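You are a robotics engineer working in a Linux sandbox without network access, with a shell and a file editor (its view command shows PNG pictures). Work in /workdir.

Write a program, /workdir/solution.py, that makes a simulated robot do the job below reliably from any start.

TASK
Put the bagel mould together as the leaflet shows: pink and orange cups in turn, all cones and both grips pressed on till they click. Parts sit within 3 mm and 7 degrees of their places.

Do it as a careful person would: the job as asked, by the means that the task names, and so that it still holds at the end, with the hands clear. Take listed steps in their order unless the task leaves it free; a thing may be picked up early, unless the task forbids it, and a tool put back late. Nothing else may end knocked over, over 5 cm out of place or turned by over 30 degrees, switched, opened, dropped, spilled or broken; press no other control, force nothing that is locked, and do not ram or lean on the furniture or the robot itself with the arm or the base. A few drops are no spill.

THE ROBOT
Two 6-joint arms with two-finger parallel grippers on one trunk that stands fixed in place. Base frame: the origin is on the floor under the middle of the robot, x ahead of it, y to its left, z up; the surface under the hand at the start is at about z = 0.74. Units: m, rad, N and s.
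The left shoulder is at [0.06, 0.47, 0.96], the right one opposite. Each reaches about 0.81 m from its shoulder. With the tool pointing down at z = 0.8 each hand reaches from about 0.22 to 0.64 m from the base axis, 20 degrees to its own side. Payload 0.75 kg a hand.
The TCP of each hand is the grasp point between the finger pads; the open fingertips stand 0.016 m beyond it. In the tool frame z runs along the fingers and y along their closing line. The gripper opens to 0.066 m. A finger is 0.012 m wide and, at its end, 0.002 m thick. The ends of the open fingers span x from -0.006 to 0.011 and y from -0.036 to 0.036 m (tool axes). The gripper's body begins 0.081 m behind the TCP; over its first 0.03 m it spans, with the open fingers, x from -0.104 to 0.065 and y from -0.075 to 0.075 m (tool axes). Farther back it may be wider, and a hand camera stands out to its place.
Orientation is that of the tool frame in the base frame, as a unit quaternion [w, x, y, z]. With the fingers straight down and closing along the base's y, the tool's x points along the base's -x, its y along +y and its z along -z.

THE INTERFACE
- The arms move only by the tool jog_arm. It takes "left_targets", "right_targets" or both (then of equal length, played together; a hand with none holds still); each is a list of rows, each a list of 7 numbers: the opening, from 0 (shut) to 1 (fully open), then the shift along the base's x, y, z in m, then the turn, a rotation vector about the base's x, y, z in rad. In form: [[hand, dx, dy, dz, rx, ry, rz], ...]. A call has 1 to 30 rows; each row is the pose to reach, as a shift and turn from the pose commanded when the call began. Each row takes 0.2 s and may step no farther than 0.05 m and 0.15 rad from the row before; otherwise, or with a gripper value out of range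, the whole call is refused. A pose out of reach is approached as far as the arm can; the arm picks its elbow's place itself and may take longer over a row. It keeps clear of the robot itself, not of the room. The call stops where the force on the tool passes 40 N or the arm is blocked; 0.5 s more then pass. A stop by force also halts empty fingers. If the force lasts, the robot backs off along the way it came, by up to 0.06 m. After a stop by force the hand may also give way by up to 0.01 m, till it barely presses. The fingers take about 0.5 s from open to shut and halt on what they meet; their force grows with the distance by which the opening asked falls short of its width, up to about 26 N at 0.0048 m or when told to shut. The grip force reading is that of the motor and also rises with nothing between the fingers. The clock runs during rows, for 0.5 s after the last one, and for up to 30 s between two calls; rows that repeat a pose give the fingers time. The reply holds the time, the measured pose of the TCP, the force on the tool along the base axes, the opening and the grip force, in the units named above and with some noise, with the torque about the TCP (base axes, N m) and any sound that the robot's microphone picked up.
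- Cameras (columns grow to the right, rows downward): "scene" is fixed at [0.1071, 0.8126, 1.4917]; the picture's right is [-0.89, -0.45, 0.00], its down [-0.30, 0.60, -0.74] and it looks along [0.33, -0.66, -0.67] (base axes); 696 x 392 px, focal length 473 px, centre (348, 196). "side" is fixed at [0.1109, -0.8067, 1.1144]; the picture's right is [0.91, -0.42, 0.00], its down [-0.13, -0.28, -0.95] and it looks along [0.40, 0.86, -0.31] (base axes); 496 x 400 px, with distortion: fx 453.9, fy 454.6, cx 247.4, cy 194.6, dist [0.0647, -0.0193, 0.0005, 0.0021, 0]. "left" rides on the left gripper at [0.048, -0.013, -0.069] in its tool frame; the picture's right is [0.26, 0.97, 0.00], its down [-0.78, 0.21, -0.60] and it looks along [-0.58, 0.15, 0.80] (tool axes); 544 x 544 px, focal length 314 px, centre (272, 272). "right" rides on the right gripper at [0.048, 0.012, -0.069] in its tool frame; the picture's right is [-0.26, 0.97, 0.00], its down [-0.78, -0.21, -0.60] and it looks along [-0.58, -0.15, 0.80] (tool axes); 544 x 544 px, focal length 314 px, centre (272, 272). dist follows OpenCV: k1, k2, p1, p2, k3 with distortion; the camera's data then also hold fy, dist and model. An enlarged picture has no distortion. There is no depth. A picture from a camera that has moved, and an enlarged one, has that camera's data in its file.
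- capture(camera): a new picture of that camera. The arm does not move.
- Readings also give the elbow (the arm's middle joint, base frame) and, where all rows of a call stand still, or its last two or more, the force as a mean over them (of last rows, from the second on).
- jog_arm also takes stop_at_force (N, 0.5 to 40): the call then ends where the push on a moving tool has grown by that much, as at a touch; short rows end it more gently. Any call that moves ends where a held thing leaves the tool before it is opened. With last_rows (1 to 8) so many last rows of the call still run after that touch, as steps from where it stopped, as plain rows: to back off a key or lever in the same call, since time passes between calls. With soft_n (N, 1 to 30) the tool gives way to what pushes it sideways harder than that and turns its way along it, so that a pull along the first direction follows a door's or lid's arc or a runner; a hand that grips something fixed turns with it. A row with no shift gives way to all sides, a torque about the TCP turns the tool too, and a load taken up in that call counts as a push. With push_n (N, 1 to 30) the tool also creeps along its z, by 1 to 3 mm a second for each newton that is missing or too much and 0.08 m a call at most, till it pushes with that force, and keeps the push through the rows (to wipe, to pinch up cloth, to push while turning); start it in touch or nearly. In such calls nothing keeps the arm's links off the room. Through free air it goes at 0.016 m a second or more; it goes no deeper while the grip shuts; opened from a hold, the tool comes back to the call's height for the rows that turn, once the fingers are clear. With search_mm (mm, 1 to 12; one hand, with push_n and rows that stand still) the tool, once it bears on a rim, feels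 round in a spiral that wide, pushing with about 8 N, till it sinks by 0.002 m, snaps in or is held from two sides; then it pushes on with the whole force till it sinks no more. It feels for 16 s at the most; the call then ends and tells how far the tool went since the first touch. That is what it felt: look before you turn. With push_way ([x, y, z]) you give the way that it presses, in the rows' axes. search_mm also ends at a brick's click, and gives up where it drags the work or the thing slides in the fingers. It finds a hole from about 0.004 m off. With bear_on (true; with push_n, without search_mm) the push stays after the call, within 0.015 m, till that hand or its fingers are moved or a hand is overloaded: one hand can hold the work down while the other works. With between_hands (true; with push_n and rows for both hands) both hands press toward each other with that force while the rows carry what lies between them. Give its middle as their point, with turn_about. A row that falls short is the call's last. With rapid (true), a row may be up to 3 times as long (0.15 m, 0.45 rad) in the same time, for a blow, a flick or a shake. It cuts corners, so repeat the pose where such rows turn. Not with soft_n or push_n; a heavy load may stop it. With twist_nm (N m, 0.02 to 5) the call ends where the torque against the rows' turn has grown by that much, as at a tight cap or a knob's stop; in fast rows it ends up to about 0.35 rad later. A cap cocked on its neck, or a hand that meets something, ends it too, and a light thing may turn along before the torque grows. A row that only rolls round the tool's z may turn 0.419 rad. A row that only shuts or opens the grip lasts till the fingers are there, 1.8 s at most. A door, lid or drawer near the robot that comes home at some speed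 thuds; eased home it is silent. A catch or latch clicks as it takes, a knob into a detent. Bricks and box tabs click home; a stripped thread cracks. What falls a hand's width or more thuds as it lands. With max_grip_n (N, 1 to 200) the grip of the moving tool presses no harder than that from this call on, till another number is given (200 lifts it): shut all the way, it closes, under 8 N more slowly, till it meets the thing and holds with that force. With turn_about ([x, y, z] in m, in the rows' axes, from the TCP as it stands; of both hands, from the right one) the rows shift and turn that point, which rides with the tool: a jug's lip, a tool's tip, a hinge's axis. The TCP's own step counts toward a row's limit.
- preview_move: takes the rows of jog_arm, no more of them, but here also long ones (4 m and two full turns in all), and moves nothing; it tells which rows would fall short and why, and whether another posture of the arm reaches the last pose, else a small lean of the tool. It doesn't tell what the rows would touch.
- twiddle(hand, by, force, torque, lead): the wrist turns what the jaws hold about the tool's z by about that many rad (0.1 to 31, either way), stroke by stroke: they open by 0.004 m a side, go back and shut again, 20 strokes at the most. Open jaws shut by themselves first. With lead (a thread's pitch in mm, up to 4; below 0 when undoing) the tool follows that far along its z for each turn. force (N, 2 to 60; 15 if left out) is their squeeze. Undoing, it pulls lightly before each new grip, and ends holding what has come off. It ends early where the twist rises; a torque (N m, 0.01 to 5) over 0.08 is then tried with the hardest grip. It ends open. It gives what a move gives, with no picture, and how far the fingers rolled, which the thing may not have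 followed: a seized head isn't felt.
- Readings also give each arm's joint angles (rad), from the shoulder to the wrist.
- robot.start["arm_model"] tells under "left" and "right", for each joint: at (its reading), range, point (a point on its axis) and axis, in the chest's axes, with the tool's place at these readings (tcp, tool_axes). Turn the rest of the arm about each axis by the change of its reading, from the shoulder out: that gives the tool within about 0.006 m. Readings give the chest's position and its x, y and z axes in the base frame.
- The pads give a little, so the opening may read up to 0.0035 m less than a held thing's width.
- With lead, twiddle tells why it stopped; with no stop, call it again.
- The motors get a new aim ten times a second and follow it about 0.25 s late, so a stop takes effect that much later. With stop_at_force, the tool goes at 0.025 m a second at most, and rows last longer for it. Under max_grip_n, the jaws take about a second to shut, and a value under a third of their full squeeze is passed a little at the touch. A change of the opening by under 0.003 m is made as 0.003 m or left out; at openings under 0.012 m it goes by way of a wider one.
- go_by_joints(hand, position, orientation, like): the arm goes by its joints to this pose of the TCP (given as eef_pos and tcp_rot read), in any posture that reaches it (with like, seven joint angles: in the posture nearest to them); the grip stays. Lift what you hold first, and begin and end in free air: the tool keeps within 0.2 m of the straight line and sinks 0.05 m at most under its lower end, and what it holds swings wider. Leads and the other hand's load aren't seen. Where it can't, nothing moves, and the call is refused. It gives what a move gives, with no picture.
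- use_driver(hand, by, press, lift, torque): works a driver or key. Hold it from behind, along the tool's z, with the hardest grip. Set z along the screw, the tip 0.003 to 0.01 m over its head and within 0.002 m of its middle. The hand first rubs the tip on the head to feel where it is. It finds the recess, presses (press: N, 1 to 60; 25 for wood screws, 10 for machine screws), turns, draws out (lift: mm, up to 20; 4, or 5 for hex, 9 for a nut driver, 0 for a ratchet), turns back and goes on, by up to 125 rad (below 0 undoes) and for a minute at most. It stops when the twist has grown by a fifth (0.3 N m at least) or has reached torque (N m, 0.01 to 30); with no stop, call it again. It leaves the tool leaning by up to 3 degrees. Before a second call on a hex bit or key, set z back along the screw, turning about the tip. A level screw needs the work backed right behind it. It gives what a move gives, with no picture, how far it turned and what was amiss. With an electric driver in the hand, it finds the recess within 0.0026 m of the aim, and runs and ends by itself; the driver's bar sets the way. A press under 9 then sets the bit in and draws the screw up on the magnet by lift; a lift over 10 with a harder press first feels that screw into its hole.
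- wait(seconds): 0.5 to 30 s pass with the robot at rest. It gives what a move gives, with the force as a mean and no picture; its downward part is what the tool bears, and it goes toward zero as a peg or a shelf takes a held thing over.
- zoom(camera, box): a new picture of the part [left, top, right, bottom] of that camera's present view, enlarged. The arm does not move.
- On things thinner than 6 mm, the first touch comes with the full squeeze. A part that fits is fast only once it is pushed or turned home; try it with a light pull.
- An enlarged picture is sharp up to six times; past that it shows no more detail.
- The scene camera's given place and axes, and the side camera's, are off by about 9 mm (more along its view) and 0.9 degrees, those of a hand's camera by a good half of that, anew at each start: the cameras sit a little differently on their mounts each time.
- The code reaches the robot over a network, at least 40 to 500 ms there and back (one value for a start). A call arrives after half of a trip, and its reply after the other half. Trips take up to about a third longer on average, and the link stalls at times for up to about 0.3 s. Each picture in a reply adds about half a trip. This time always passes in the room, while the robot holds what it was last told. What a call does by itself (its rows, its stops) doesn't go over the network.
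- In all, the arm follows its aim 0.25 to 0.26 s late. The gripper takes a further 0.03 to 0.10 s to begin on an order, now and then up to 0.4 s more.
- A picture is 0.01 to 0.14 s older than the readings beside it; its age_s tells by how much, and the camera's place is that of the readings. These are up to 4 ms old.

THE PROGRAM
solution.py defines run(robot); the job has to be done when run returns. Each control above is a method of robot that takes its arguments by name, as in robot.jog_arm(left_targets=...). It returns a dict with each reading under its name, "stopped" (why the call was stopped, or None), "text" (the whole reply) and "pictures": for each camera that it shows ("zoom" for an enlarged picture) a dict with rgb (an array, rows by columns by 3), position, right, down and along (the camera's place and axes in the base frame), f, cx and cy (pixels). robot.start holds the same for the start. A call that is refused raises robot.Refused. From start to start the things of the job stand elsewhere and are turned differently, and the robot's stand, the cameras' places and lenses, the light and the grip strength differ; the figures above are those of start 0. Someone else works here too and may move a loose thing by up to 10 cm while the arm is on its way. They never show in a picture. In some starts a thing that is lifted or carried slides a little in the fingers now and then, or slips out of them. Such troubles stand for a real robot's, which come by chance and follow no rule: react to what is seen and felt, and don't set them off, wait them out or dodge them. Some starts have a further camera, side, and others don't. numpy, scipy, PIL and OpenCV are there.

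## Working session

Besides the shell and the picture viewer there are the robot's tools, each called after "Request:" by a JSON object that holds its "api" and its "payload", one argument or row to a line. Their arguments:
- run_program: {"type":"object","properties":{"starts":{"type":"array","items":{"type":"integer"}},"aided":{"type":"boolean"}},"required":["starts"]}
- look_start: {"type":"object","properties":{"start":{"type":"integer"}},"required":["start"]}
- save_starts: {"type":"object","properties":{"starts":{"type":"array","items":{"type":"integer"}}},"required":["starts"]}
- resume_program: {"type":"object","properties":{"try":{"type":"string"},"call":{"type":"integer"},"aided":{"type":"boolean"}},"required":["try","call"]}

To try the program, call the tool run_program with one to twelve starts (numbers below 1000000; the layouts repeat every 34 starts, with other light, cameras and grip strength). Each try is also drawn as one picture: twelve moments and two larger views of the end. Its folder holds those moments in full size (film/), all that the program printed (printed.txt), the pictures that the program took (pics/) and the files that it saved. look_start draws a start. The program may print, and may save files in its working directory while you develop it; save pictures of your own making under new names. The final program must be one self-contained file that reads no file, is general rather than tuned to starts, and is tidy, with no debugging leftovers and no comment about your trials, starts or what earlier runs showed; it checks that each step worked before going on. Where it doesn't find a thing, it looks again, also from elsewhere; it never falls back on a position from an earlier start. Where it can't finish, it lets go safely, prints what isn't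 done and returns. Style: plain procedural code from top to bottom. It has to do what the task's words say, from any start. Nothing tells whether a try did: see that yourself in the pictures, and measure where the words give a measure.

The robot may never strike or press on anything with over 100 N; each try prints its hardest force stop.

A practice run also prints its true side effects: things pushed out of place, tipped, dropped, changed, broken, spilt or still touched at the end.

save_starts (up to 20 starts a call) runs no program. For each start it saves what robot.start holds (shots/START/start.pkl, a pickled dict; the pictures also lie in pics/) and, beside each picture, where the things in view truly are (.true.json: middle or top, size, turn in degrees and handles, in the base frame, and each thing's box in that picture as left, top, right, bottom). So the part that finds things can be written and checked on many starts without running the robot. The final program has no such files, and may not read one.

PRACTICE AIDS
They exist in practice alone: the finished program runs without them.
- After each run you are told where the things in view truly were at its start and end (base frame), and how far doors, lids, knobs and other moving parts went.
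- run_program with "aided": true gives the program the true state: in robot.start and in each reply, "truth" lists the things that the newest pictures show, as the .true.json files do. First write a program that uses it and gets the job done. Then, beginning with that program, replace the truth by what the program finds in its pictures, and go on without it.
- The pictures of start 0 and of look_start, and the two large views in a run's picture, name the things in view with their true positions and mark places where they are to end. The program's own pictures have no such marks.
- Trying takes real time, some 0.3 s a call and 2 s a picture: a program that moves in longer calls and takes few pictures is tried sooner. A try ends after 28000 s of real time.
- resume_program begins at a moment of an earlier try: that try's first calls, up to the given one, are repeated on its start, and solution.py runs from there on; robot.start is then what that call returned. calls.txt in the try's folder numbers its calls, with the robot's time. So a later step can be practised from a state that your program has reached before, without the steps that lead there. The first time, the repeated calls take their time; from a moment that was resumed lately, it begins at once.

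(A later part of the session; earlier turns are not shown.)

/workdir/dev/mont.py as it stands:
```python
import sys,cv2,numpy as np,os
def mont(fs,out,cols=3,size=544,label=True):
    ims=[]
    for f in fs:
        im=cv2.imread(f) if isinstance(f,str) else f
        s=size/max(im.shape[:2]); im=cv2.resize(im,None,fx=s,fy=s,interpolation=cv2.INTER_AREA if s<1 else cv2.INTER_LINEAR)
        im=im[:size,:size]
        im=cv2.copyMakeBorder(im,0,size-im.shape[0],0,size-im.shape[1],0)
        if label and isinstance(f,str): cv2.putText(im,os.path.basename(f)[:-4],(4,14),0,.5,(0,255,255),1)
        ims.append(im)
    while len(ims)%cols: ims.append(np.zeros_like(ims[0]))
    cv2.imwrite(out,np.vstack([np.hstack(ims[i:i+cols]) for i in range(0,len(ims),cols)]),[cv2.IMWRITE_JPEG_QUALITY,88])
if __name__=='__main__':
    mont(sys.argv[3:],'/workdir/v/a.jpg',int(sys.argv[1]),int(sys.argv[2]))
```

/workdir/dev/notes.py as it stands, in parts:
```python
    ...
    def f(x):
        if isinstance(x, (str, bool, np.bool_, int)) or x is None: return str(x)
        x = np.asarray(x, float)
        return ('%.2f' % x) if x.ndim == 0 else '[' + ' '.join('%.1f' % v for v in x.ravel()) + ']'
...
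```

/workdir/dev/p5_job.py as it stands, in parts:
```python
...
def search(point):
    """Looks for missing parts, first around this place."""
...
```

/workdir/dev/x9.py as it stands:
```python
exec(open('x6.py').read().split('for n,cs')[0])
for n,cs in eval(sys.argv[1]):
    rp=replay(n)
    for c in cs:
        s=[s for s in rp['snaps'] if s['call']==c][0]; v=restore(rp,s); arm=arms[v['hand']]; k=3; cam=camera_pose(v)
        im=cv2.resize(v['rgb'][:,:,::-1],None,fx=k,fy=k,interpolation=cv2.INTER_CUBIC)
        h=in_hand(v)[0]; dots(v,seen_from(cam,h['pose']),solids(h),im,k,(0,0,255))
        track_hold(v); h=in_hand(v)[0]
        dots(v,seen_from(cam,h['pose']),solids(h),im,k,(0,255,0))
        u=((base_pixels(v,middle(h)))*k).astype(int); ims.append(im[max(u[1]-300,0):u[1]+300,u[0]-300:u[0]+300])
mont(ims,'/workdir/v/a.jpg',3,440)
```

View /workdir/runs/012_start8/film.png

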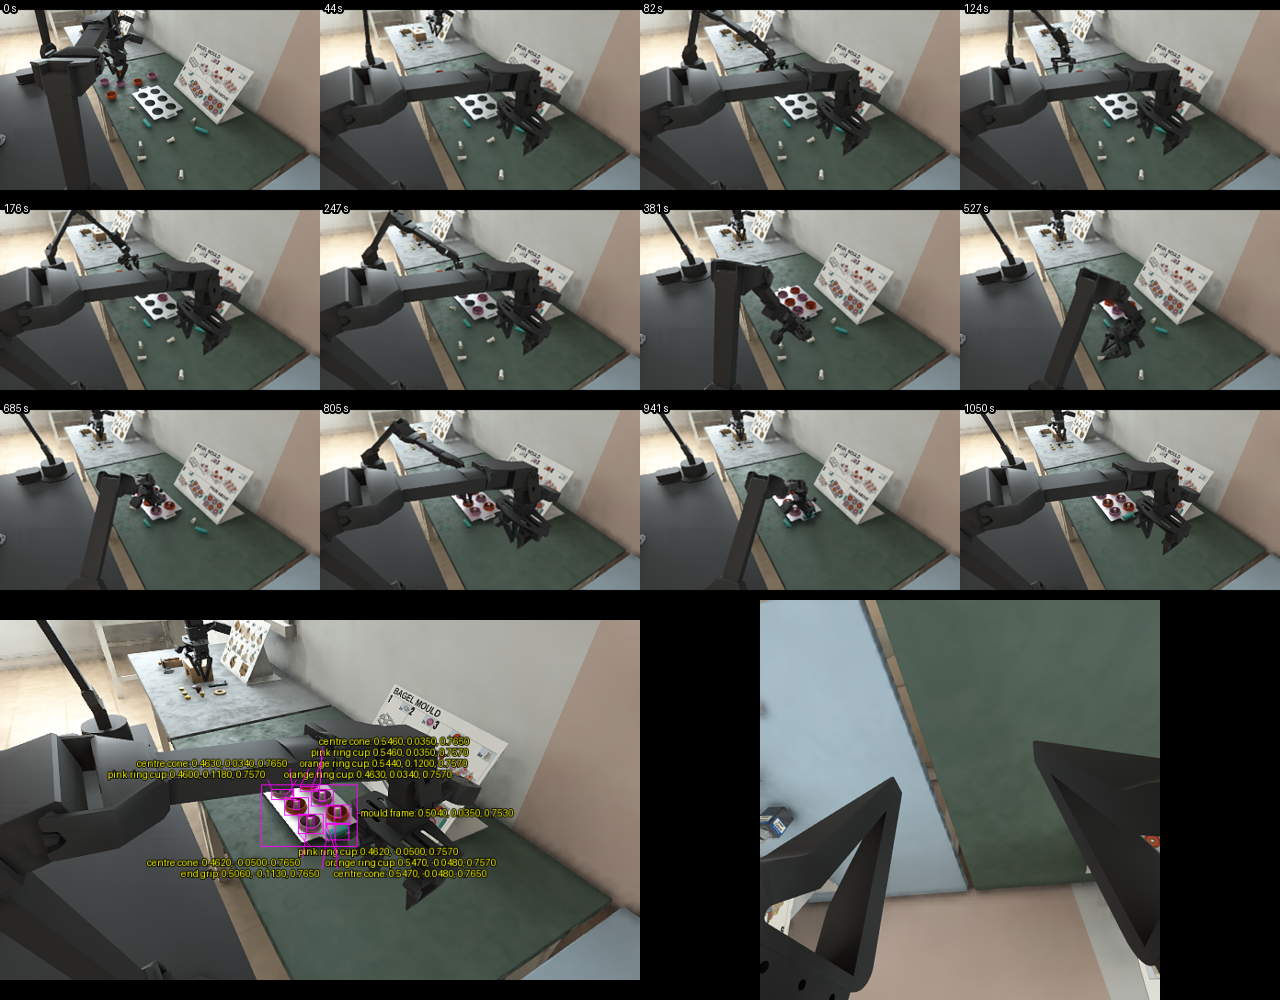

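```bash
cd /workdir/runs/012_start19; awk '{split($1,a,"/"); if (a[1]>=284 && a[1]<=430) print}' notes.txt | grep -v settle | cut -c1-170 | head -120
```

```text
284/458s PLAN cone right [560.0 -380.0] (0.0135, 0.45, 0.0) 0.17 mount [540.8 -72.7]
286/462s seen [-2.2 4.6 0.2] 0.58
289/466s down [-0.1 -1.4 0.5 0.3 -4.8 3.0] [-1.6 -0.5 1.6]
291/468s gap 12.90
294/473s slid? [0.4 0.6 -1.2 2.7 -9.5 5.3] 0.89 1.19
294/473s hold [0.4 0.6 -1.2 2.7 -9.5 5.3] 0.89 0.40
294/473s frame [0.3 0.1 -0.7 -1.4 0.9 -2.8] 0.71 106.91
294/473s cup [0.6 1.2 0.4 -0.1 -0.0 -0.0] 0.96 0.58
296/474s hold [-0.0 0.1 -0.0 -0.1 -1.7 -0.1] 0.97 0.40
296/474s frame [0.1 0.5 -1.0 -0.3 0.5 1.1] 0.53 61.59
296/474s cup [0.8 0.9 0.4 0.1 0.1 -0.0] 0.95 0.58
298/477s in [-0.5 -0.8 -9.9 2.0 0.8 3.9] [-6.1 -6.2 4.6] False
299/478s in [-0.6 -1.0 -10.5 1.7 0.8 3.2] [-3.6 -4.5 9.4] False
301/479s hold [-0.2 -0.0 -0.1 -0.2 -15.2 -0.1] 0.92 0.40
301/479s frame [0.4 0.3 -1.1 -1.1 -0.3 0.2] 0.47 52.97
301/479s cup [0.8 1.0 0.3 0.2 0.1 -0.0] 0.97 0.59
306/485s in [-1.8 -1.4 -12.2 -1.9 -9.6 -1.2] [-2.4 -3.7 9.9] False
307/486s in [-0.4 -1.5 -6.0 -2.1 -18.9 1.0] [-4.4 -2.9 11.1] False
308/487s on [-1.5 -1.7 -6.3 -8.7 6.1 1.3] [1.2 1.0 8.3] False
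310/488s slid? [-1.0 0.1 0.3 4.3 -94.4 9.6] 0.98 4.72
310/488s hold [-1.0 0.1 0.3 4.3 -94.4 9.6] 0.98 0.35
310/488s frame [0.0 -0.1 -1.0 0.3 -1.2 -0.1] 0.60 65.48
310/488s cup [-0.0 -0.2 0.1 0.1 0.1 0.0] 0.97 0.57
315/495s in [-2.8 -1.1 -12.0 30.1 -28.7 -18.1] [-3.4 -2.7 3.5] False
316/496s in [-2.4 -1.6 -11.3 27.6 -34.1 -16.2] [-3.4 -2.2 8.1] False
319/499s hold [0.3 0.0 -1.0 1.2 -14.0 0.8] 0.92 0.36
319/499s frame [-0.1 -0.4 -0.9 -2.0 1.0 -1.8] 0.76 119.04
319/499s cup [0.3 -0.0 0.3 -0.1 0.1 0.0] 0.97 0.50
321/501s hold [0.1 0.1 -0.2 0.4 -4.3 0.3] 0.97 0.38
321/501s frame [0.2 0.0 -0.9 -1.4 0.9 -0.0] 0.68 89.28
321/501s cup [0.4 -0.2 0.5 0.0 0.1 -0.0] 0.97 0.50
326/506s in [-0.2 1.1 -7.4 3.2 2.3 4.6] [-1.6 -2.3 4.9] False
327/507s in [0.1 1.2 -6.2 3.5 0.1 5.0] [-0.9 -0.7 6.1] False
328/508s on [-1.0 -1.0 -6.8 -8.6 3.3 -0.1] [-7.6 -7.5 12.5] False
330/510s hold [0.1 0.1 -0.2 0.1 -5.8 0.1] 0.97 0.36
330/510s frame [0.0 0.5 -0.8 0.5 -1.5 -0.1] 0.64 71.54
330/510s cup [-0.1 -0.2 0.3 0.0 0.1 0.0] 0.97 0.58
335/515s in [0.4 -0.9 -9.7 -1.3 -7.9 -7.5] [2.0 1.2 1.7] False
336/516s in [0.7 0.3 -6.1 -3.7 -13.6 1.0] [0.1 -0.3 4.4] False
337/517s on [-0.0 -0.7 -6.2 -4.6 -4.1 -0.7] [-2.5 -3.0 13.4] False
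339/518s hold [0.1 0.0 -0.3 0.7 -5.2 0.5] 0.98 0.36
339/518s frame [-0.2 -0.5 -0.7 0.1 -1.0 -2.1] 0.56 63.06
339/518s cup [-0.6 0.2 -0.1 0.2 -0.1 -0.0] 0.96 0.56
343/523s in [-1.2 1.4 -7.4 -2.0 -9.0 3.2] [-3.1 -1.7 0.5] False
344/524s in [-1.5 1.5 -6.7 -0.6 -8.6 3.0] [-5.1 -3.6 7.6] False
347/528s hold [0.1 0.0 -0.5 0.6 -7.9 0.4] 0.93 0.38
347/528s frame [-1.4 -1.0 -0.8 -0.5 -0.5 -4.1] 0.77 125.64
347/528s cup [-0.7 -0.1 0.1 -0.0 0.1 -0.0] 0.98 0.46
349/529s hold [-0.0 0.1 0.1 -0.1 -0.2 -0.1] 0.99 0.36
349/529s frame [0.1 -0.0 -0.9 0.1 -1.5 -0.7] 0.62 75.72
349/529s cup [-0.5 -0.1 0.4 0.1 0.1 0.0] 0.97 0.52
351/532s in [-2.1 -1.7 -14.9 -7.1 6.4 4.8] [-1.1 -1.7 8.9] False
352/533s in [-3.4 -3.3 -13.8 -17.3 4.1 15.6] [0.1 -0.6 14.0] False
354/534s slid? [-0.3 0.0 -0.6 1.6 -61.8 4.3] 1.00 2.05
354/534s hold [-0.3 0.0 -0.6 1.6 -61.8 4.3] 1.00 0.36
354/534s frame [-1.0 -1.3 -1.1 0.8 -0.1 -2.4] 0.64 76.54
354/534s cup [-0.6 -0.2 0.5 -0.0 0.2 -0.0] 0.96 0.51
359/540s in [0.0 0.6 -7.5 27.3 -28.8 -10.5] [-2.8 -3.3 7.6] False
360/541s in [-0.4 0.6 -7.2 28.5 -31.0 -8.2] [-7.1 -5.1 9.9] False
362/543s hold [-0.0 -0.0 0.3 -0.2 5.5 -0.1] 0.98 0.33
362/543s frame [-0.7 0.4 -1.5 -1.5 -2.5 0.1] 0.60 66.67
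362/543s cup [-0.5 0.4 0.5 0.1 -0.1 -0.0] 0.97 0.55
365/546s in [-0.2 0.1 -8.7 -8.4 1.1 0.1] [0.1 -0.6 1.7] False
366/547s in [0.1 -0.2 -7.9 -11.0 -2.8 2.9] [-1.8 -2.4 4.4] False
368/549s hold [-0.1 0.0 -0.4 0.3 -6.2 0.2] 0.99 0.33
370/552s hold [-0.2 0.0 0.3 -0.6 3.5 -0.5] 0.99 0.35
373/556s put True False [-1.8 -2.9 -3.3 -12.4 9.6 4.9] [-0.7 -1.6 12.2]
376/559s hold [-0.0 -0.0 0.1 -0.3 1.3 -0.3] 0.99 0.35
379/562s put True False [-1.1 -2.6 -2.9 -11.6 3.9 3.2] [0.2 0.3 9.6]
382/566s hold [-0.0 0.0 -0.0 -0.3 -0.6 -0.2] 0.99 0.35
385/570s put True False [-0.3 -2.1 -2.8 -9.6 -1.4 4.6] [-1.8 -3.3 14.8]
388/573s hold [-0.0 -0.0 -0.0 0.1 0.5 0.1] 1.00 0.35
391/577s put True False [-1.7 -2.1 -3.9 -8.5 3.7 3.8] [-3.5 -3.9 10.2]
394/582s hold [-0.5 0.1 0.5 -0.7 5.4 -0.5] 0.99 0.35
397/586s put True False [-2.3 -0.8 -4.0 -5.2 8.0 3.1] [-6.0 -1.7 14.3]
400/589s hold [-0.1 -0.0 0.2 0.1 3.5 0.1] 0.99 0.35
403/593s put True False [-4.0 -0.0 -5.0 -8.2 15.5 7.2] [-2.8 -2.9 14.8]
406/596s hold [-0.6 -0.0 0.4 0.5 8.1 0.5] 0.97 0.35
409/600s put True False [-3.2 -1.2 -4.3 -7.3 11.4 7.3] [-4.1 -0.3 15.4]
412/603s hold [-0.0 -0.1 0.2 0.7 5.9 0.6] 0.97 0.36
415/607s put True False [-2.2 -0.2 -4.3 -4.7 6.9 1.0] [-5.0 -0.3 14.7]
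416/609s ANYHOW
419/612s SEARCH [560.0 -420.0 740.0]
422/619s PLAN cone right [556.9 -418.2] (0.0135, 0.45, 0.0) 0.13 mount [538.0 -73.8]
424/621s seen [-0.4 -1.2 -0.1] 0.62
426/624s down [-0.4 -0.1 -0.1 -0.0 -1.1 1.7] [0.1 -0.6 1.9]
428/626s gap 12.60
```

```bash
cd /workdir/runs/012_start5; awk '{split($1,a,"/"); if (a[1]>=494 && a[1]<=620) print}' notes.txt | cut -c1-170 | head -120
```

```text
494/772s frame [-0.2 0.0 -0.1 -1.5 0.2 1.3] 0.76 90.23
494/772s sits cone 1.35 1.27
494/772s PLAN grip right [344.9 -89.1] (0.02, 0.0, 0.0) 1.14 mount [543.1 -183.2]
497/779s seen [-0.4 0.3 -1.6] 0.89
498/781s settle [0.8 -2.8 -3.6 -3.0 3.3 -5.9]
499/782s settle [0.3 0.6 0.7 5.0 -2.7 -2.9]
500/783s down [0.1 0.3 -0.1 5.0 -2.7 0.0] [0.8 0.6 0.7]
502/785s gap 18.50
505/790s hold [-0.2 0.0 -0.4 0.8 1.0 2.5] 0.97 0.69
505/790s frame [0.7 -0.5 -0.7 0.3 -1.6 7.2] 0.77 41.62
507/791s hold [-0.0 0.0 0.0 1.1 -1.5 1.0] 0.96 0.70
507/791s frame [-0.3 0.3 0.1 0.4 -0.4 -8.9] 0.68 31.24
507/791s settle [-1.1 -1.2 -0.2 0.3 0.1 -8.9]
508/793s settle [-0.3 -0.8 -0.2 2.2 -3.4 -1.9]
509/794s settle [-0.3 -0.8 -0.2 2.2 -3.4 -1.9]
510/795s settle [-0.1 -0.7 -0.2 2.7 -4.2 -1.9]
512/797s in [0.5 -1.2 -8.4 5.1 -4.5 -4.5] [-2.3 -1.3 5.2] False
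513/798s in [0.1 -1.4 -8.4 4.0 -2.7 -4.5] [-1.2 -1.3 8.8] False
515/799s hold [0.1 0.0 -0.2 0.7 4.0 0.2] 0.97 0.70
515/799s frame [0.1 -0.4 -0.3 0.0 -0.4 -1.4] 0.64 25.07
515/799s settle [-0.4 -0.9 6.0 7.5 -10.5 1.3]
516/800s settle [-0.1 -0.5 5.4 8.3 -10.0 2.9]
517/801s settle [1.8 1.1 2.6 13.0 -14.2 -2.7]
518/803s settle [0.6 -1.6 2.6 5.0 -6.2 -3.7]
520/805s in [0.1 -0.6 -12.4 2.6 -2.2 -1.8] [-0.5 -0.1 1.3] False
521/806s in [0.8 -1.3 -9.8 6.5 -6.9 -4.1] [-6.1 -4.2 4.7] False
523/807s hold [0.1 -0.0 -0.3 0.2 6.7 -1.0] 0.98 0.69
523/807s frame [-0.1 -0.2 0.9 0.5 -0.5 7.8] 0.70 23.95
523/807s settle [1.2 -0.4 6.9 7.1 -20.8 3.4]
524/808s settle [0.2 -0.0 3.0 5.3 -10.2 2.1]
525/809s settle [0.4 0.1 3.0 5.8 -11.1 2.1]
526/810s settle [0.2 -0.0 -0.1 4.3 -8.5 2.1]
527/812s in [-0.8 -0.7 -11.4 -0.6 -0.2 2.1] [1.1 1.0 0.9] False
528/813s in [0.1 0.1 -7.5 3.3 -4.9 1.8] [2.1 0.1 3.9] False
531/816s hold [-0.0 -0.0 0.1 0.5 0.0 0.6] 0.96 0.70
531/816s frame [-1.9 -0.7 -0.6 0.4 -1.3 -6.3] 0.74 40.17
533/818s hold [0.0 0.0 -0.1 0.3 2.5 0.3] 0.97 0.69
533/818s frame [-0.3 0.3 -0.4 0.2 -0.4 -7.7] 0.66 33.13
533/818s settle [-0.8 0.2 -5.0 -6.1 10.4 -6.3]
534/819s settle [-0.7 0.2 -1.3 -3.2 5.1 0.7]
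535/820s settle [-0.7 0.2 -1.3 -3.2 5.1 0.7]
536/821s settle [-0.7 0.2 -0.2 -2.2 3.4 0.7]
538/824s in [-1.3 -0.5 -10.2 -5.0 8.3 -1.3] [-0.9 0.7 7.9] False
539/825s in [-1.9 -0.8 -9.9 -7.1 11.8 -1.3] [3.2 2.8 13.8] False
541/826s hold [-0.0 0.0 -0.0 0.4 13.8 -1.7] 0.97 0.70
541/826s frame [-0.3 -0.5 0.7 0.4 -0.4 5.7] 0.72 23.12
541/826s settle [-0.0 0.3 6.3 9.1 -23.9 2.5]
542/827s settle [0.2 0.8 6.3 11.8 -24.6 -0.1]
543/828s settle [-0.0 1.2 6.3 13.4 -23.7 -0.8]
544/829s settle [0.5 0.7 1.3 10.9 -15.8 -1.5]
546/832s in [0.6 -0.1 -8.7 6.9 -12.8 -0.8] [-2.8 -1.3 1.2] False
547/833s in [0.3 -0.3 -8.7 5.9 -11.0 -0.8] [2.6 2.1 9.2] False
549/834s hold [0.0 0.0 -0.1 0.1 4.3 0.2] 0.98 0.70
549/834s frame [0.2 -0.1 1.0 0.5 -0.5 1.1] 0.73 23.43
549/834s settle [1.8 0.1 6.1 10.8 -18.4 -0.4]
550/835s settle [1.1 -0.0 2.2 6.0 -8.5 -0.8]
551/836s settle [-0.7 -0.7 1.1 2.0 2.0 -1.5]
552/838s settle [0.6 0.1 1.1 5.6 -4.1 -1.5]
554/840s in [0.3 -0.1 -10.5 0.7 -1.5 1.6] [-1.2 -0.5 0.9] False
555/841s in [0.5 0.0 -8.0 1.2 -2.3 1.6] [-0.2 -0.7 7.8] False
558/844s hold [-0.0 -0.0 0.2 0.5 -1.4 0.8] 0.96 0.71
558/844s frame [0.4 0.3 -0.6 0.5 -1.7 0.8] 0.77 41.37
560/845s hold [0.0 0.0 -0.1 -0.1 1.9 0.6] 0.97 0.71
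560/845s frame [-0.1 -0.1 -0.4 0.6 -0.8 -5.1] 0.62 29.88
560/845s settle [-0.2 1.1 -6.1 -2.4 4.1 -1.3]
561/847s settle [-0.1 -0.2 -2.5 -2.9 5.0 -3.4]
562/848s in [0.4 -1.3 -9.3 -2.3 3.8 -3.4] [1.7 0.9 7.5] False
563/849s in [0.3 -1.4 -8.8 -3.3 5.5 -3.5] [2.0 0.6 14.4] False
565/850s hold [0.0 0.0 -0.1 0.7 11.3 -1.5] 0.97 0.70
565/850s frame [-0.4 -0.2 1.0 0.5 -0.4 3.3] 0.70 22.53
565/850s settle [-0.0 -0.8 5.8 8.9 -21.1 0.4]
566/851s settle [-0.0 -0.8 5.3 8.9 -21.1 0.4]
567/852s settle [0.1 0.6 5.3 10.9 -24.6 2.4]
568/853s settle [-1.1 0.6 1.3 6.5 -11.0 -4.7]
570/856s in [0.2 0.7 -11.4 2.7 -5.4 2.2] [0.6 -1.0 0.9] False
571/857s in [1.1 1.2 -8.0 5.7 -10.5 2.2] [-0.3 0.2 5.8] False
573/858s hold [0.0 0.0 -0.1 0.3 3.8 -0.1] 0.98 0.70
573/858s frame [0.1 -0.1 0.8 0.4 -0.5 -0.6] 0.70 22.42
573/858s settle [1.9 1.0 6.3 10.0 -16.5 0.7]
574/859s settle [0.1 -0.0 3.2 4.5 -7.0 -1.3]
575/860s settle [0.1 -0.9 3.2 5.1 -4.4 -4.1]
576/861s settle [1.2 -0.2 3.2 8.2 -9.5 -4.0]
578/864s in [-0.2 -0.3 -9.5 4.8 -3.8 -4.0] [-3.1 -2.8 0.8] False
579/865s in [0.2 -0.1 -6.7 6.3 -6.4 -4.0] [-2.7 -1.3 3.9] False
580/866s on [-0.0 -0.2 -0.6 6.5 -7.3 2.8] [-2.7 -1.9 8.4] False
581/867s press [1.4 0.0 17.6] True
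586/872s frame [-0.9 0.5 -0.8 -0.2 -0.6 -2.1] 0.75 32.89
586/872s sits grip [0.7 0.2 1.1 -5.9 15.5 0.1] 0.97 1.00
586/872s PLAN grip right [571.3 -356.4] (0.02, 0.0, 0.0) 1.21 stand [340.0 0.0]
588/876s seen [0.2 0.2 1.3] 0.81
589/878s settle [-0.4 0.0 -4.7 -0.5 2.3 -6.9]
590/878s settle [-0.0 -0.3 -1.0 -1.8 0.0 -4.0]
591/880s down [-0.0 0.1 0.7 -0.5 2.3 4.1] [-4.6 -1.4 1.2]
593/882s gap 18.50
595/883s hold [-1.1 0.1 0.5 1.2 2.6 -0.9] 0.97 0.69
597/887s hold [-0.1 0.0 1.9 0.7 3.3 0.8] 0.97 0.70
599/890s put True True [-1.0 -0.1 0.7 -1.3 2.5 -1.0] [2.1 1.7 6.8]
602/893s PLAN grip left [341.0 0.1] (0.02, 0.25, 0.0) 1.14 mount [489.3 106.1]
605/902s seen [-2.6 0.6 -0.1] 0.86
606/903s settle [0.3 2.6 -1.5 2.1 -4.3 0.1]
607/904s settle [0.5 0.3 1.5 -3.3 -1.7 2.4]
608/905s down [0.9 -0.4 0.4 -6.0 -2.7 4.0] [0.3 1.2 0.9]
610/908s gap 18.50
614/917s hold [-0.8 0.2 1.2 -4.0 -6.7 3.2] 0.98 0.62
614/917s frame [1.1 0.6 -0.0 -0.5 -1.1 -2.9] 0.74 65.01
616/919s hold [0.0 0.0 0.0 -1.1 -4.7 0.5] 0.99 0.62
616/919s frame [-0.1 -0.1 -0.2 0.2 -2.0 1.8] 0.88 56.25
616/919s settle [0.5 0.8 -4.1 7.2 -3.4 1.9]
617/920s settle [-0.4 0.5 -0.4 1.7 -3.9 0.7]
618/921s settle [-0.2 0.2 -0.1 -2.9 -0.7 1.1]
619/922s in [0.3 0.2 -6.8 -0.6 -0.4 1.3] [1.6 -1.5 1.7] False
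620/923s in [0.9 -0.5 -4.0 -4.1 -3.9 1.3] [0.4 0.3 3.3] False
```

```bash
cd /workdir/dev; timeout 550 python3 x9.py "(('012_start19',(294,310,339,376,400,412)),)" | tail -5; grep -n "" ../runs/012_start19/notes.txt | awk -F'[:/]' '$2>=426 && $2<=450' | cut -c1-150
```

```text
The mould is complete.
299:426/624s down [-0.4 -0.1 -0.1 -0.0 -1.1 1.7] [0.1 -0.6 1.9]
300:428/626s gap 12.60
301:431/632s slid? [1.1 0.8 0.4 1.4 -2.4 2.8] 0.91 1.20
302:431/632s hold [1.1 0.8 0.4 1.4 -2.4 2.8] 0.91 0.44
303:431/632s frame [-2.5 -0.7 -0.9 4.1 3.0 3.7] 0.76 124.50
304:431/632s cup [-1.0 -0.5 0.6 -0.1 -0.1 -0.0] 0.97 0.53
305:433/634s hold [-0.1 0.1 0.2 -0.1 -3.7 -0.1] 0.98 0.44
306:433/634s frame [-0.4 -0.3 -0.7 -0.2 0.4 -1.3] 0.70 90.69
307:433/634s cup [-0.7 -0.1 0.1 0.3 -0.1 -0.0] 0.96 0.61
308:433/634s settle [1.1 1.4 -0.1 1.7 -2.4 -3.5]
309:434/635s settle [0.5 -0.8 -0.0 -3.4 -3.8 -4.7]
310:435/636s settle [-0.2 0.0 0.2 -0.0 -0.3 -4.4]
311:436/637s in [-0.1 1.4 -6.2 0.6 -5.0 0.2] [-1.7 -2.2 1.8] False
312:437/638s in [-0.0 1.3 -4.5 0.5 -5.6 -0.9] [-1.0 -0.4 1.4] False
313:438/639s on [-0.3 0.5 -3.9 -1.0 -0.0 2.0] [-5.9 -5.4 6.6] False
314:439/641s press [-6.4 -7.7 11.8] False
315:440/642s press [-3.1 -2.9 17.3] True
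316:445/646s frame [0.3 0.4 -0.3 1.2 -2.2 0.5] 0.82 149.22
317:445/646s sits cone 0.73 1.39
318:445/646s PLAN cone right [285.3 -279.3] (0.0135, 0.6, 0.0) 1.37 stand [540.0 -340.0]
319:447/652s seen [-1.4 -2.2 0.7] 0.77
320:448/654s settle [-0.8 -0.3 -0.0 0.0 -1.0 -3.3]
321:449/655s down [-0.5 0.1 0.3 -2.6 3.7 0.1] [0.0 -1.1 1.1]
```

View /workdir/v/a.jpg

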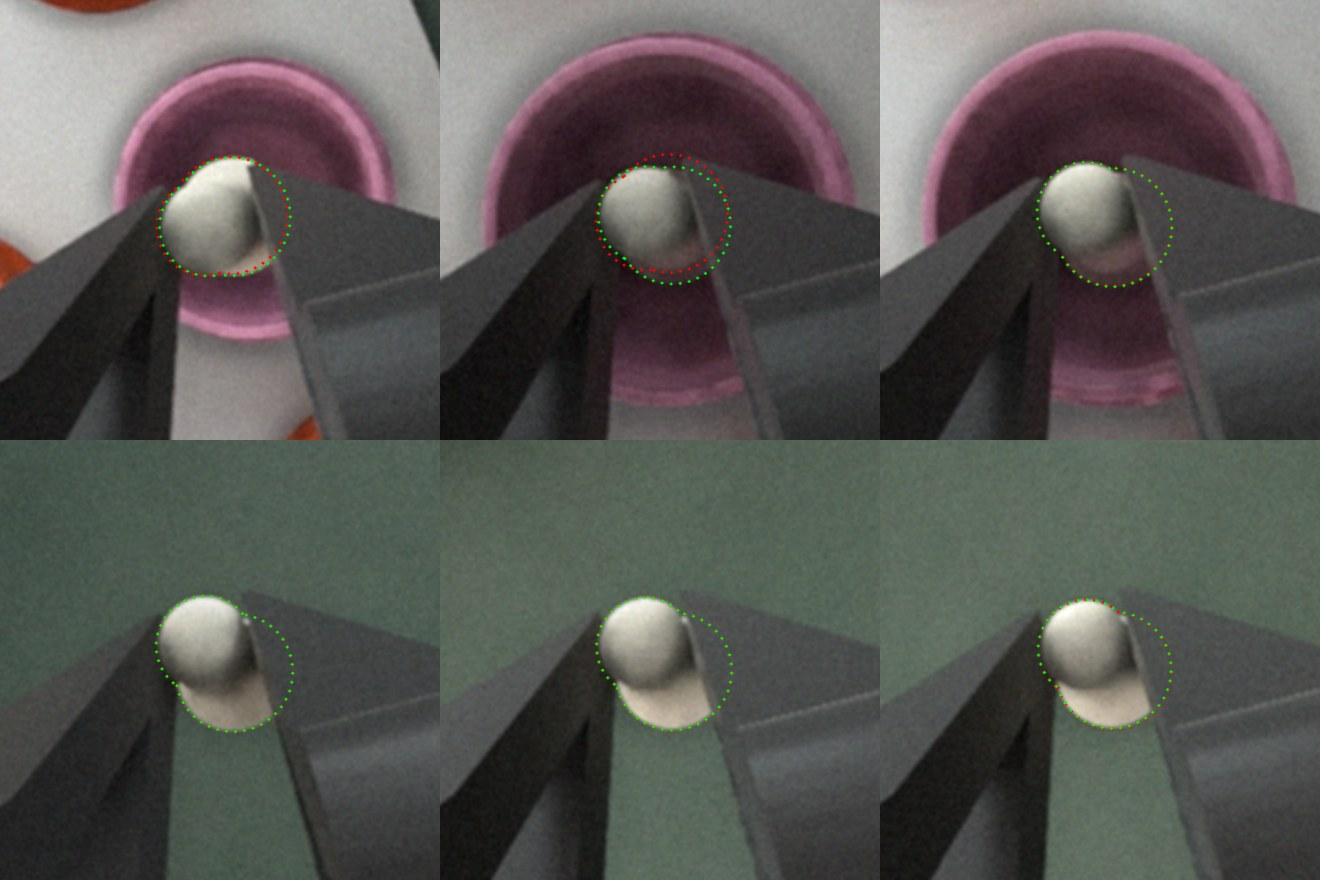

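```bash
cd /workdir/dev; cat > st1.py <<'E'
import glob,re,sys,numpy as np
def nums(s): return [float(x) for x in re.findall(r'-?\d+\.\d+',s)]
rows=[]
for d in sorted(glob.glob('../runs/01[12]_start*')):
    L=open(d+'/notes.txt').read().split('\n'); cur=None; att=None
    for l in L:
        w=l.split(' ')
        if len(w)<2: continue
        if w[1]=='PLAN':
            m=re.search(r'\(([^)]*)\)',l); st=[float(x) for x in m.group(1).split(',')]
            cur=dict(d=d[8:],kind=w[2],hand=w[3],lean=st[1],call=w[0],n=0,hz=0,hx=0,ht=0)
        elif w[1]=='hold' and cur:
            v=nums(l.split('hold')[1]); cur['hz']+=v[2]; cur['hx']+=v[0]; cur['ht']+=v[4]; att=None
        elif w[1]=='in' and cur:
            v=nums(l.split(' in ')[1])
            if att is None: cur['n']+=1; att=dict(cur,ins=[],on=None,snap=False,press=0); rows.append(att)
            att['ins'].append(v); att['snap']|='True' in l
        elif w[1]=='on' and att: att['on']=nums(l.split(' on ')[1]); att['snap']|='True' in l
        elif w[1]=='press' and att: att['press']+=1; att['snap']|='True' in l
if __name__=='__main__':
  for k in ('cone','grip'):
    R=[r for r in rows if r['kind']==k]
    print(k,len(R))
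    s=[r['on'][2] for r in R if r['snap'] and r['on']]; print(' on z with snap',np.round(np.percentile(s,[0,5,25,50,75,95,100]),1),len(s))
    print(' on z no snap',sorted((r['on'][2],r['press']) for r in R if not r['snap'] and r['on']))
    s=[r['ins'][-1][2] for r in R if r['snap']]; print(' last in z with snap',np.round(np.percentile(s,[0,5,25,50,75,95,100]),1))
    print(' caught: ',sorted((r['ins'][-1][2],r['ins'][-1][8]) for r in R if not r['on']))
    for lean in sorted({r['lean'] for r in R}):
        for hand in ('left','right'):
            Q=[r for r in R if r['lean']==lean and r['hand']==hand]; F=[r for r in Q if r['n']==1]
            if Q: print('  lean',lean,hand,'attempts',len(Q),'snaps',sum(r['snap'] for r in Q),'first',sum(r['snap'] for r in F),'/',len(F),'hz',np.round(np.mean([r['hz'] for r in F]),1),'hx',np.round(np.mean([r['hx'] for r in F]),1), 'on',np.round(np.mean([r['on'][2] for r in Q if r['snap'] and r['on']]),1))
E
python3 st1.py
```

```text
cone 195
 on z with snap [-5.6 -4.4 -3.6 -3.1 -2.4 -1.6  1.1] 142
 on z no snap [(-6.8, 0), (-6.3, 0), (-6.2, 0), (-3.6, 7), (-2.4, 7), (-2.3, 7), (-1.8, 7)]
 last in z with snap [-6.8 -5.7 -4.6 -4.1 -3.4 -2.6 -1.1]
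 caught:  [(-15.1, 18.1), (-13.8, 14.0), (-11.3, 8.1), (-11.1, 8.0), (-10.5, 9.4), (-10.4, 8.8), (-10.4, 9.8), (-10.2, 6.0), (-10.0, 6.4), (-9.9, 5.9), (-9.7, 7.5), (-9.6, 2.9), (-9.5, 9.1), (-9.4, 7.1), (-9.3, 5.3), (-9.2, 5.2), (-9.1, 4.6), (-8.9, 7.1), (-8.9, 9.2), (-8.8, 8.4), (-8.7, 6.4), (-8.7, 7.5), (-8.6, 5.7), (-8.6, 9.6), (-8.5, 7.6), (-8.3, 7.4), (-8.3, 8.8), (-8.2, 8.6), (-8.1, 6.3), (-8.1, 7.0), (-8.1, 9.1), (-8.1, 9.5), (-7.9, 3.3), (-7.9, 4.4), (-7.8, 4.6), (-7.8, 5.0), (-7.7, 5.6), (-7.4, 7.7), (-7.2, 9.9), (-7.1, 5.0), (-7.0, 1.1), (-6.9, 4.0), (-6.9, 4.4), (-6.8, 17.1), (-6.7, 7.6), (-6.5, 2.6)]
  lean 0.25 left attempts 41 snaps 39 first 37 / 39 hz 0.6 hx -0.1 on -2.9
  lean 0.25 right attempts 50 snaps 41 first 38 / 41 hz 0.7 hx 0.4 on -3.3
  lean 0.45 left attempts 24 snaps 17 first 12 / 17 hz 0.5 hx -0.2 on -2.5
  lean 0.45 right attempts 40 snaps 21 first 15 / 22 hz 0.4 hx -0.3 on -3.3
  lean 0.62 left attempts 18 snaps 12 first 9 / 12 hz 0.3 hx -0.7 on -2.7
  lean 0.62 right attempts 22 snaps 13 first 8 / 13 hz 0.3 hx -0.0 on -3.2
grip 92
 on z with snap [-3.8 -2.6 -2.  -1.4 -0.9 -0.5 -0.2] 48
 on z no snap []
 last in z with snap [-6.7 -6.2 -5.7 -5.4 -4.5 -2.3 -1.2]
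 caught:  [(-11.9, 9.1), (-10.2, 8.5), (-9.9, 7.7), (-9.9, 12.0), (-9.9, 13.8), (-9.8, 4.7), (-9.7, 6.2), (-9.7, 10.1), (-9.6, 11.4), (-9.5, 7.1), (-9.5, 8.5), (-9.5, 10.9), (-9.4, 10.7), (-9.4, 14.9), (-9.2, 10.4), (-9.1, 6.9), (-9.1, 12.1), (-9.0, 10.2), (-9.0, 10.3), (-8.9, 4.3), (-8.9, 9.6), (-8.8, 14.4), (-8.7, 9.2), (-8.7, 10.2), (-8.6, 4.8), (-8.5, 4.0), (-8.4, 5.1), (-8.4, 5.5), (-8.4, 7.7), (-8.4, 8.1), (-8.4, 8.8), (-8.3, 4.7), (-8.1, 3.9), (-8.0, 5.8), (-8.0, 7.8), (-7.9, 4.7), (-7.9, 5.5), (-7.9, 12.5), (-7.8, 4.9), (-7.8, 13.3), (-7.7, 4.7), (-7.6, 3.1), (-7.5, 3.9), (-7.1, 8.7)]
  lean -0.55 left attempts 11 snaps 0 first 0 / 2 hz -0.2 hx 0.7 on nan
  lean 0.0 left attempts 9 snaps 9 first 9 / 9 hz 0.5 hx -0.3 on -1.4
  lean 0.0 right attempts 28 snaps 7 first 2 / 7 hz -0.2 hx 0.3 on -1.6
  lean 0.25 left attempts 10 snaps 10 first 10 / 10 hz 0.7 hx -0.5 on -1.3
  lean 0.25 right attempts 21 snaps 14 first 12 / 14 hz 0.1 hx -0.4 on -1.6
  lean 0.45 left attempts 4 snaps 3 first 2 / 3 hz 1.1 hx -0.5 on -1.1
  lean 0.45 right attempts 3 snaps 3 first 3 / 3 hz 0.9 hx -0.3 on -1.6
  lean 0.62 left attempts 6 snaps 2 first 1 / 2 hz -0.9 hx -0.8 on -2.4
numpy/_core/fromnumeric.py:3860: RuntimeWarning: Mean of empty slice.
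  return _methods._mean(a, axis=axis, dtype=dtype,
numpy/_core/_methods.py:144: RuntimeWarning: invalid value encountered in scalar divide
  ret = ret.dtype.type(ret / rcount)
```

```bash
cd /workdir/runs/012_start8; awk '{split($1,a,"/"); if (a[1]>=66 && a[1]<=125) print}' notes.txt | grep -v settle | cut -c1-170; sed -n 86,96p calls.txt | cut -c1-250; cd ../../dev; python3 - <<'E'
from st1 import *
for r in rows:
    if r['press']==7: print(r['d'],r['call'],r['hand'],r['lean'],r['n'],r['ins'][-1][:3],r['on'])
E
grep -l LOST ../runs/0*/notes.txt; cat x7.py
```

```text
67/150s frame [-0.3 -0.3 -0.8 3.0 0.8 -1.2] 0.70 181.10
67/150s sits cup [-0.3 -0.8 0.8 -12.6 13.3 4.1] 0.99 1.00
67/150s PLAN pink left [632.2 293.2] (0.058, 0.62, 0.0) 0.28 mount [480.5 -51.4]
69/153s seen [-0.3 1.5 0.5] 0.89
75/161s down [1.9 -1.7 3.6 -6.7 -7.5 1.6] [-5.6 0.2 1.7]
77/164s gap 47.50
80/169s slid? [12.6 -1.1 -0.2 -0.6 -0.8 -0.4] 0.53 547.72
80/169s hold [12.6 -1.1 -0.2 -0.6 -0.8 -0.4] 0.53 0.84
80/169s frame [-0.3 -0.0 -1.5 2.8 -2.6 -0.1] 0.87 111.78
81/169s slid? [0.0 -0.0 0.1 -0.6 -0.7 -0.2] 0.53 0.99
81/169s hold [0.0 -0.0 0.1 -2.3 -3.0 -0.8] 0.53 0.84
83/174s slid? [-0.1 -0.0 0.1 -0.6 -0.9 -0.2] 0.53 0.99
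83/174s hold [-0.1 -0.0 0.2 -2.2 -3.5 -0.8] 0.54 0.83
86/178s put True False [-3.0 0.9 -6.1 7.4 14.4 -3.3] [-6.9 1.4 20.1]
89/182s slid? [2.5 0.2 -0.8 -1.1 -0.4 0.0] 0.47 0.99
89/182s hold [2.5 0.2 -0.6 -4.8 -1.6 0.3] 0.47 0.85
92/186s put True False [-4.9 -1.1 -6.8 2.3 22.3 -2.5] [1.3 2.2 15.8]
96/191s LOST 0.00 [548.5 439.4 803.2]
96/191s SEARCH [548.5 439.4 740.0]
99/198s PLAN pink left [406.9 305.7] (0.058, 0.62, 0.0) 0.37 mount [480.2 -51.5]
101/201s seen [-0.4 0.4 0.2] 0.81
104/205s down [0.2 0.4 -1.0 0.0 -3.5 2.5] [-5.3 3.0 1.3]
106/208s gap 50.00
110/217s hold [-1.3 0.1 1.1 -1.6 -6.3 0.7] 0.96 0.79
110/217s frame [0.2 -0.1 -1.7 2.5 -0.8 1.3] 0.84 135.72
112/218s hold [0.0 0.0 0.0 -1.1 -5.0 1.0] 0.97 0.79
112/218s frame [0.3 -0.1 -1.2 5.8 1.5 -1.0] 0.84 103.79
114/221s in [0.6 -1.8 -0.8 -11.5 -11.9 0.2] [-2.3 3.0 1.7] False
115/222s on [-1.2 0.4 0.3 0.5 5.1 -1.8] [0.4 -0.2 1.2] False
120/227s frame [-0.1 -0.1 -1.5 5.7 1.3 0.2] 0.78 170.28
120/227s sits cup [0.5 -0.7 0.7 -7.1 10.4 -1.1] 0.99 1.00
120/227s PLAN pink left [564.0 388.1] (0.058, 0.25, 0.0) 0.04 mount [475.2 115.1]
122/231s seen [-1.0 -0.3 0.4] 0.87
125/236s down [-0.3 0.1 -0.1 -0.0 -5.7 -4.1] [1.2 1.0 2.7]
86 178.1 s jog_arm
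87 180.0 s jog_arm
88 181.5 s jog_arm
89 181.7 s capture
90 183.5 s jog_arm
91 184.6 s jog_arm
92 185.7 s jog_arm
93 187.6 s jog_arm
94 189.3 s jog_arm
95 190.8 s jog_arm
96 191.0 s capture
011_start31 409/691s right 0.25 1 [-0.2, 1.1, -5.6] [-0.1, 0.8, -2.3, 2.6, -3.0, -4.5, -5.0, -6.3, 8.6]
011_start31 409/691s right 0.25 2 [2.3, 2.9, -5.1] [-0.3, -0.1, -2.4, 0.7, -0.0, 1.9, -7.2, -8.7, 3.6]
011_start31 409/691s right 0.25 3 [-0.5, 1.5, -4.5] [-1.8, 0.2, -3.6, 0.9, 3.7, 1.2, -6.7, -8.6, 6.5]
012_start22 215/388s left 0.45 2 [-1.0, -0.3, -3.3] [-0.7, -0.2, -1.8, 0.2, 1.3, 0.4, 5.8, -2.8, 0.2]
012_start4 509/970s right 0.0 1 [0.8, -0.0, -1.2] [-0.3, -0.9, -1.2, 2.1, -2.1, -1.6, 2.8, 4.4, -1.7]
012_start58 366/585s right 0.25 1 [0.3, -0.2, -4.6] [0.1, -0.6, -4.1, 1.4, 5.0, 3.2, 3.1, 4.0, 3.0]
../runs/012_start8/notes.txt
import sys,glob,re,numpy as np
for f in sorted(glob.glob('/workdir/runs/%s_*/notes.txt'%sys.argv[1])):
    kind=None; touched=False
    for l in open(f):
        if ' PLAN ' in l: kind=l.split()[2]; plan=l; touched=False
        if ' in [' in l: touched=True
        if ' hold ' in l and not touched and kind in('cone','grip'):
            x=np.array([float(v) for v in re.search(r'\[(.*?)\]',l).group(1).split()])
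            if np.linalg.norm(x[:3])>2.8 or abs(x[3:]).max()>60: print(f.split('/')[-2],kind,re.search(r'\(.*?\)',plan).group(0),l.strip())
```

```bash
cd /workdir/dev; timeout 550 python3 x9.py "(('012_start8',(80,83,89)),('011_start31',()))" | tail -3; python3 - <<'E'
exec(open('mont.py').read()) if False else None
import cv2,numpy as np,glob
from mont import mont
fs=sorted(glob.glob('/workdir/runs/012_start8/pics/*'))
print([f.split('/')[-1] for f in fs if f.endswith('png')][14:34])
E
awk '{split($1,a,"/"); if (a[1]>=409 && a[1]<=470) print}' ../runs/011_start31/notes.txt | grep -v settle | cut -c1-150
```

```text
The mould is complete.
['041_left.png', '044_left.png', '050_right.png', '054_right.png', '056_right.png', '059_right.png', '065_left.png', '077_left.png', '079_left.png', '088_left.png', '090_left.png', '103_left.png', '104_left.png', '106_left.png', '113_left.png', '121_left.png', '125_left.png', '127_left.png', '137_left.png', '139_left.png']
409/691s PLAN cone right [360.0 -20.0] (0.0135, 0.25, 0.0) 0.10 mount [464.5 -32.3]
411/695s seen [0.3 -1.0 -0.1] 0.89
414/700s down [0.7 -0.3 0.5 -0.7 -4.0 0.9] [0.4 1.2 1.9]
416/702s gap 12.60
419/706s hold [0.9 0.0 0.6 2.1 -4.5 0.5] 0.93 0.59
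419/706s frame [-1.6 -0.4 -0.7 1.2 -0.8 -2.2] 0.63 90.79
419/706s cup [1.6 -2.1 2.8 -0.2 -0.1 -0.0] 0.84 0.67
421/708s hold [-0.3 -0.0 0.3 3.7 -0.7 1.0] 0.88 0.59
421/708s frame [0.3 0.0 -1.4 -0.8 -2.5 -0.1] 0.59 54.22
421/708s cup [1.8 -2.3 3.5 -0.6 -0.1 -0.0] 0.77 0.65
427/715s hold [-0.1 -0.0 0.2 3.0 0.7 0.8] 0.91 0.58
427/715s frame [-0.2 0.3 -1.7 -0.9 -2.6 0.7] 0.56 51.86
427/715s cup [1.7 -2.4 3.5 -0.5 -0.1 0.0] 0.79 0.64
428/717s in [-0.6 -0.1 -10.3 -4.3 0.5 -0.5] [-0.5 -0.5 2.0] False
429/718s in [-0.2 1.1 -5.6 0.1 0.8 -3.7] [0.7 0.1 3.0] False
430/720s on [-0.1 0.8 -2.3 2.6 -3.0 -4.5] [-5.0 -6.3 8.6] False
431/721s press [-0.1 -1.6 13.2] False
432/722s press [-4.4 -4.7 15.8] False
433/723s press [-1.0 -1.3 20.1] False
434/725s press [-3.0 -1.6 20.1] False
435/726s press [-0.1 -2.0 21.5] False
436/728s press [3.7 3.3 21.0] False
437/729s press [6.0 4.9 25.3] False
439/730s slid? [4.6 -0.3 -8.0 -29.2 158.8 -18.8] 0.85 2.38
439/730s hold [4.6 -0.3 -8.0 -29.2 158.8 -18.8] 0.85 0.63
439/730s frame [-0.5 -0.5 -1.7 -1.7 -2.3 1.2] 0.57 43.18
439/730s cup [1.9 -2.1 3.4 -0.8 0.0 0.0] 0.80 0.66
444/738s in [2.3 2.9 -5.1 -42.7 50.9 -3.2] [-3.8 -5.0 2.4] False
445/739s on [-0.3 -0.1 -2.4 0.7 -0.0 1.9] [-7.2 -8.7 3.6] False
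446/741s press [-5.8 -7.2 5.2] False
447/742s press [-5.8 -6.7 10.2] False
448/743s press [1.7 2.2 14.8] False
449/744s press [-1.5 -1.9 17.0] False
450/746s press [1.6 2.7 19.9] False
451/747s press [0.0 0.8 23.0] False
452/749s press [0.9 1.7 27.9] False
455/752s slid? [1.7 0.3 -5.0 -10.3 52.7 -3.5] 0.76 1.38
455/752s hold [1.7 0.3 -5.0 -10.3 52.7 -3.5] 0.76 0.61
455/752s frame [0.4 -0.1 -0.6 -1.3 -2.1 -1.2] 0.59 59.97
455/752s cup [1.5 -1.6 2.4 -0.7 -0.0 0.0] 0.78 0.70
457/755s hold [-0.1 0.0 -0.0 5.8 0.3 0.3] 0.95 0.59
457/755s frame [1.4 -1.4 0.6 -2.4 -1.5 11.9] 0.50 36.21
457/755s cup [-0.0 -0.1 0.1 -0.6 -0.4 -0.0] 0.69 0.70
460/759s in [-0.7 -0.1 -10.3 -6.1 7.9 -4.3] [0.4 -1.3 5.2] False
461/760s in [-0.5 1.5 -4.5 2.5 2.5 -3.8] [-3.3 -4.2 4.9] False
462/761s on [-1.8 0.2 -3.6 0.9 3.7 1.2] [-6.7 -8.6 6.5] False
463/763s press [-4.0 -5.0 11.5] False
464/764s press [-1.6 -1.9 17.1] False
465/765s press [-1.0 -2.9 23.7] False
466/766s press [-5.0 -6.3 21.1] False
467/768s press [-5.0 -5.0 29.0] False
468/769s press [2.9 -0.1 35.6] False
469/770s press [1.0 -1.9 38.9] False
```

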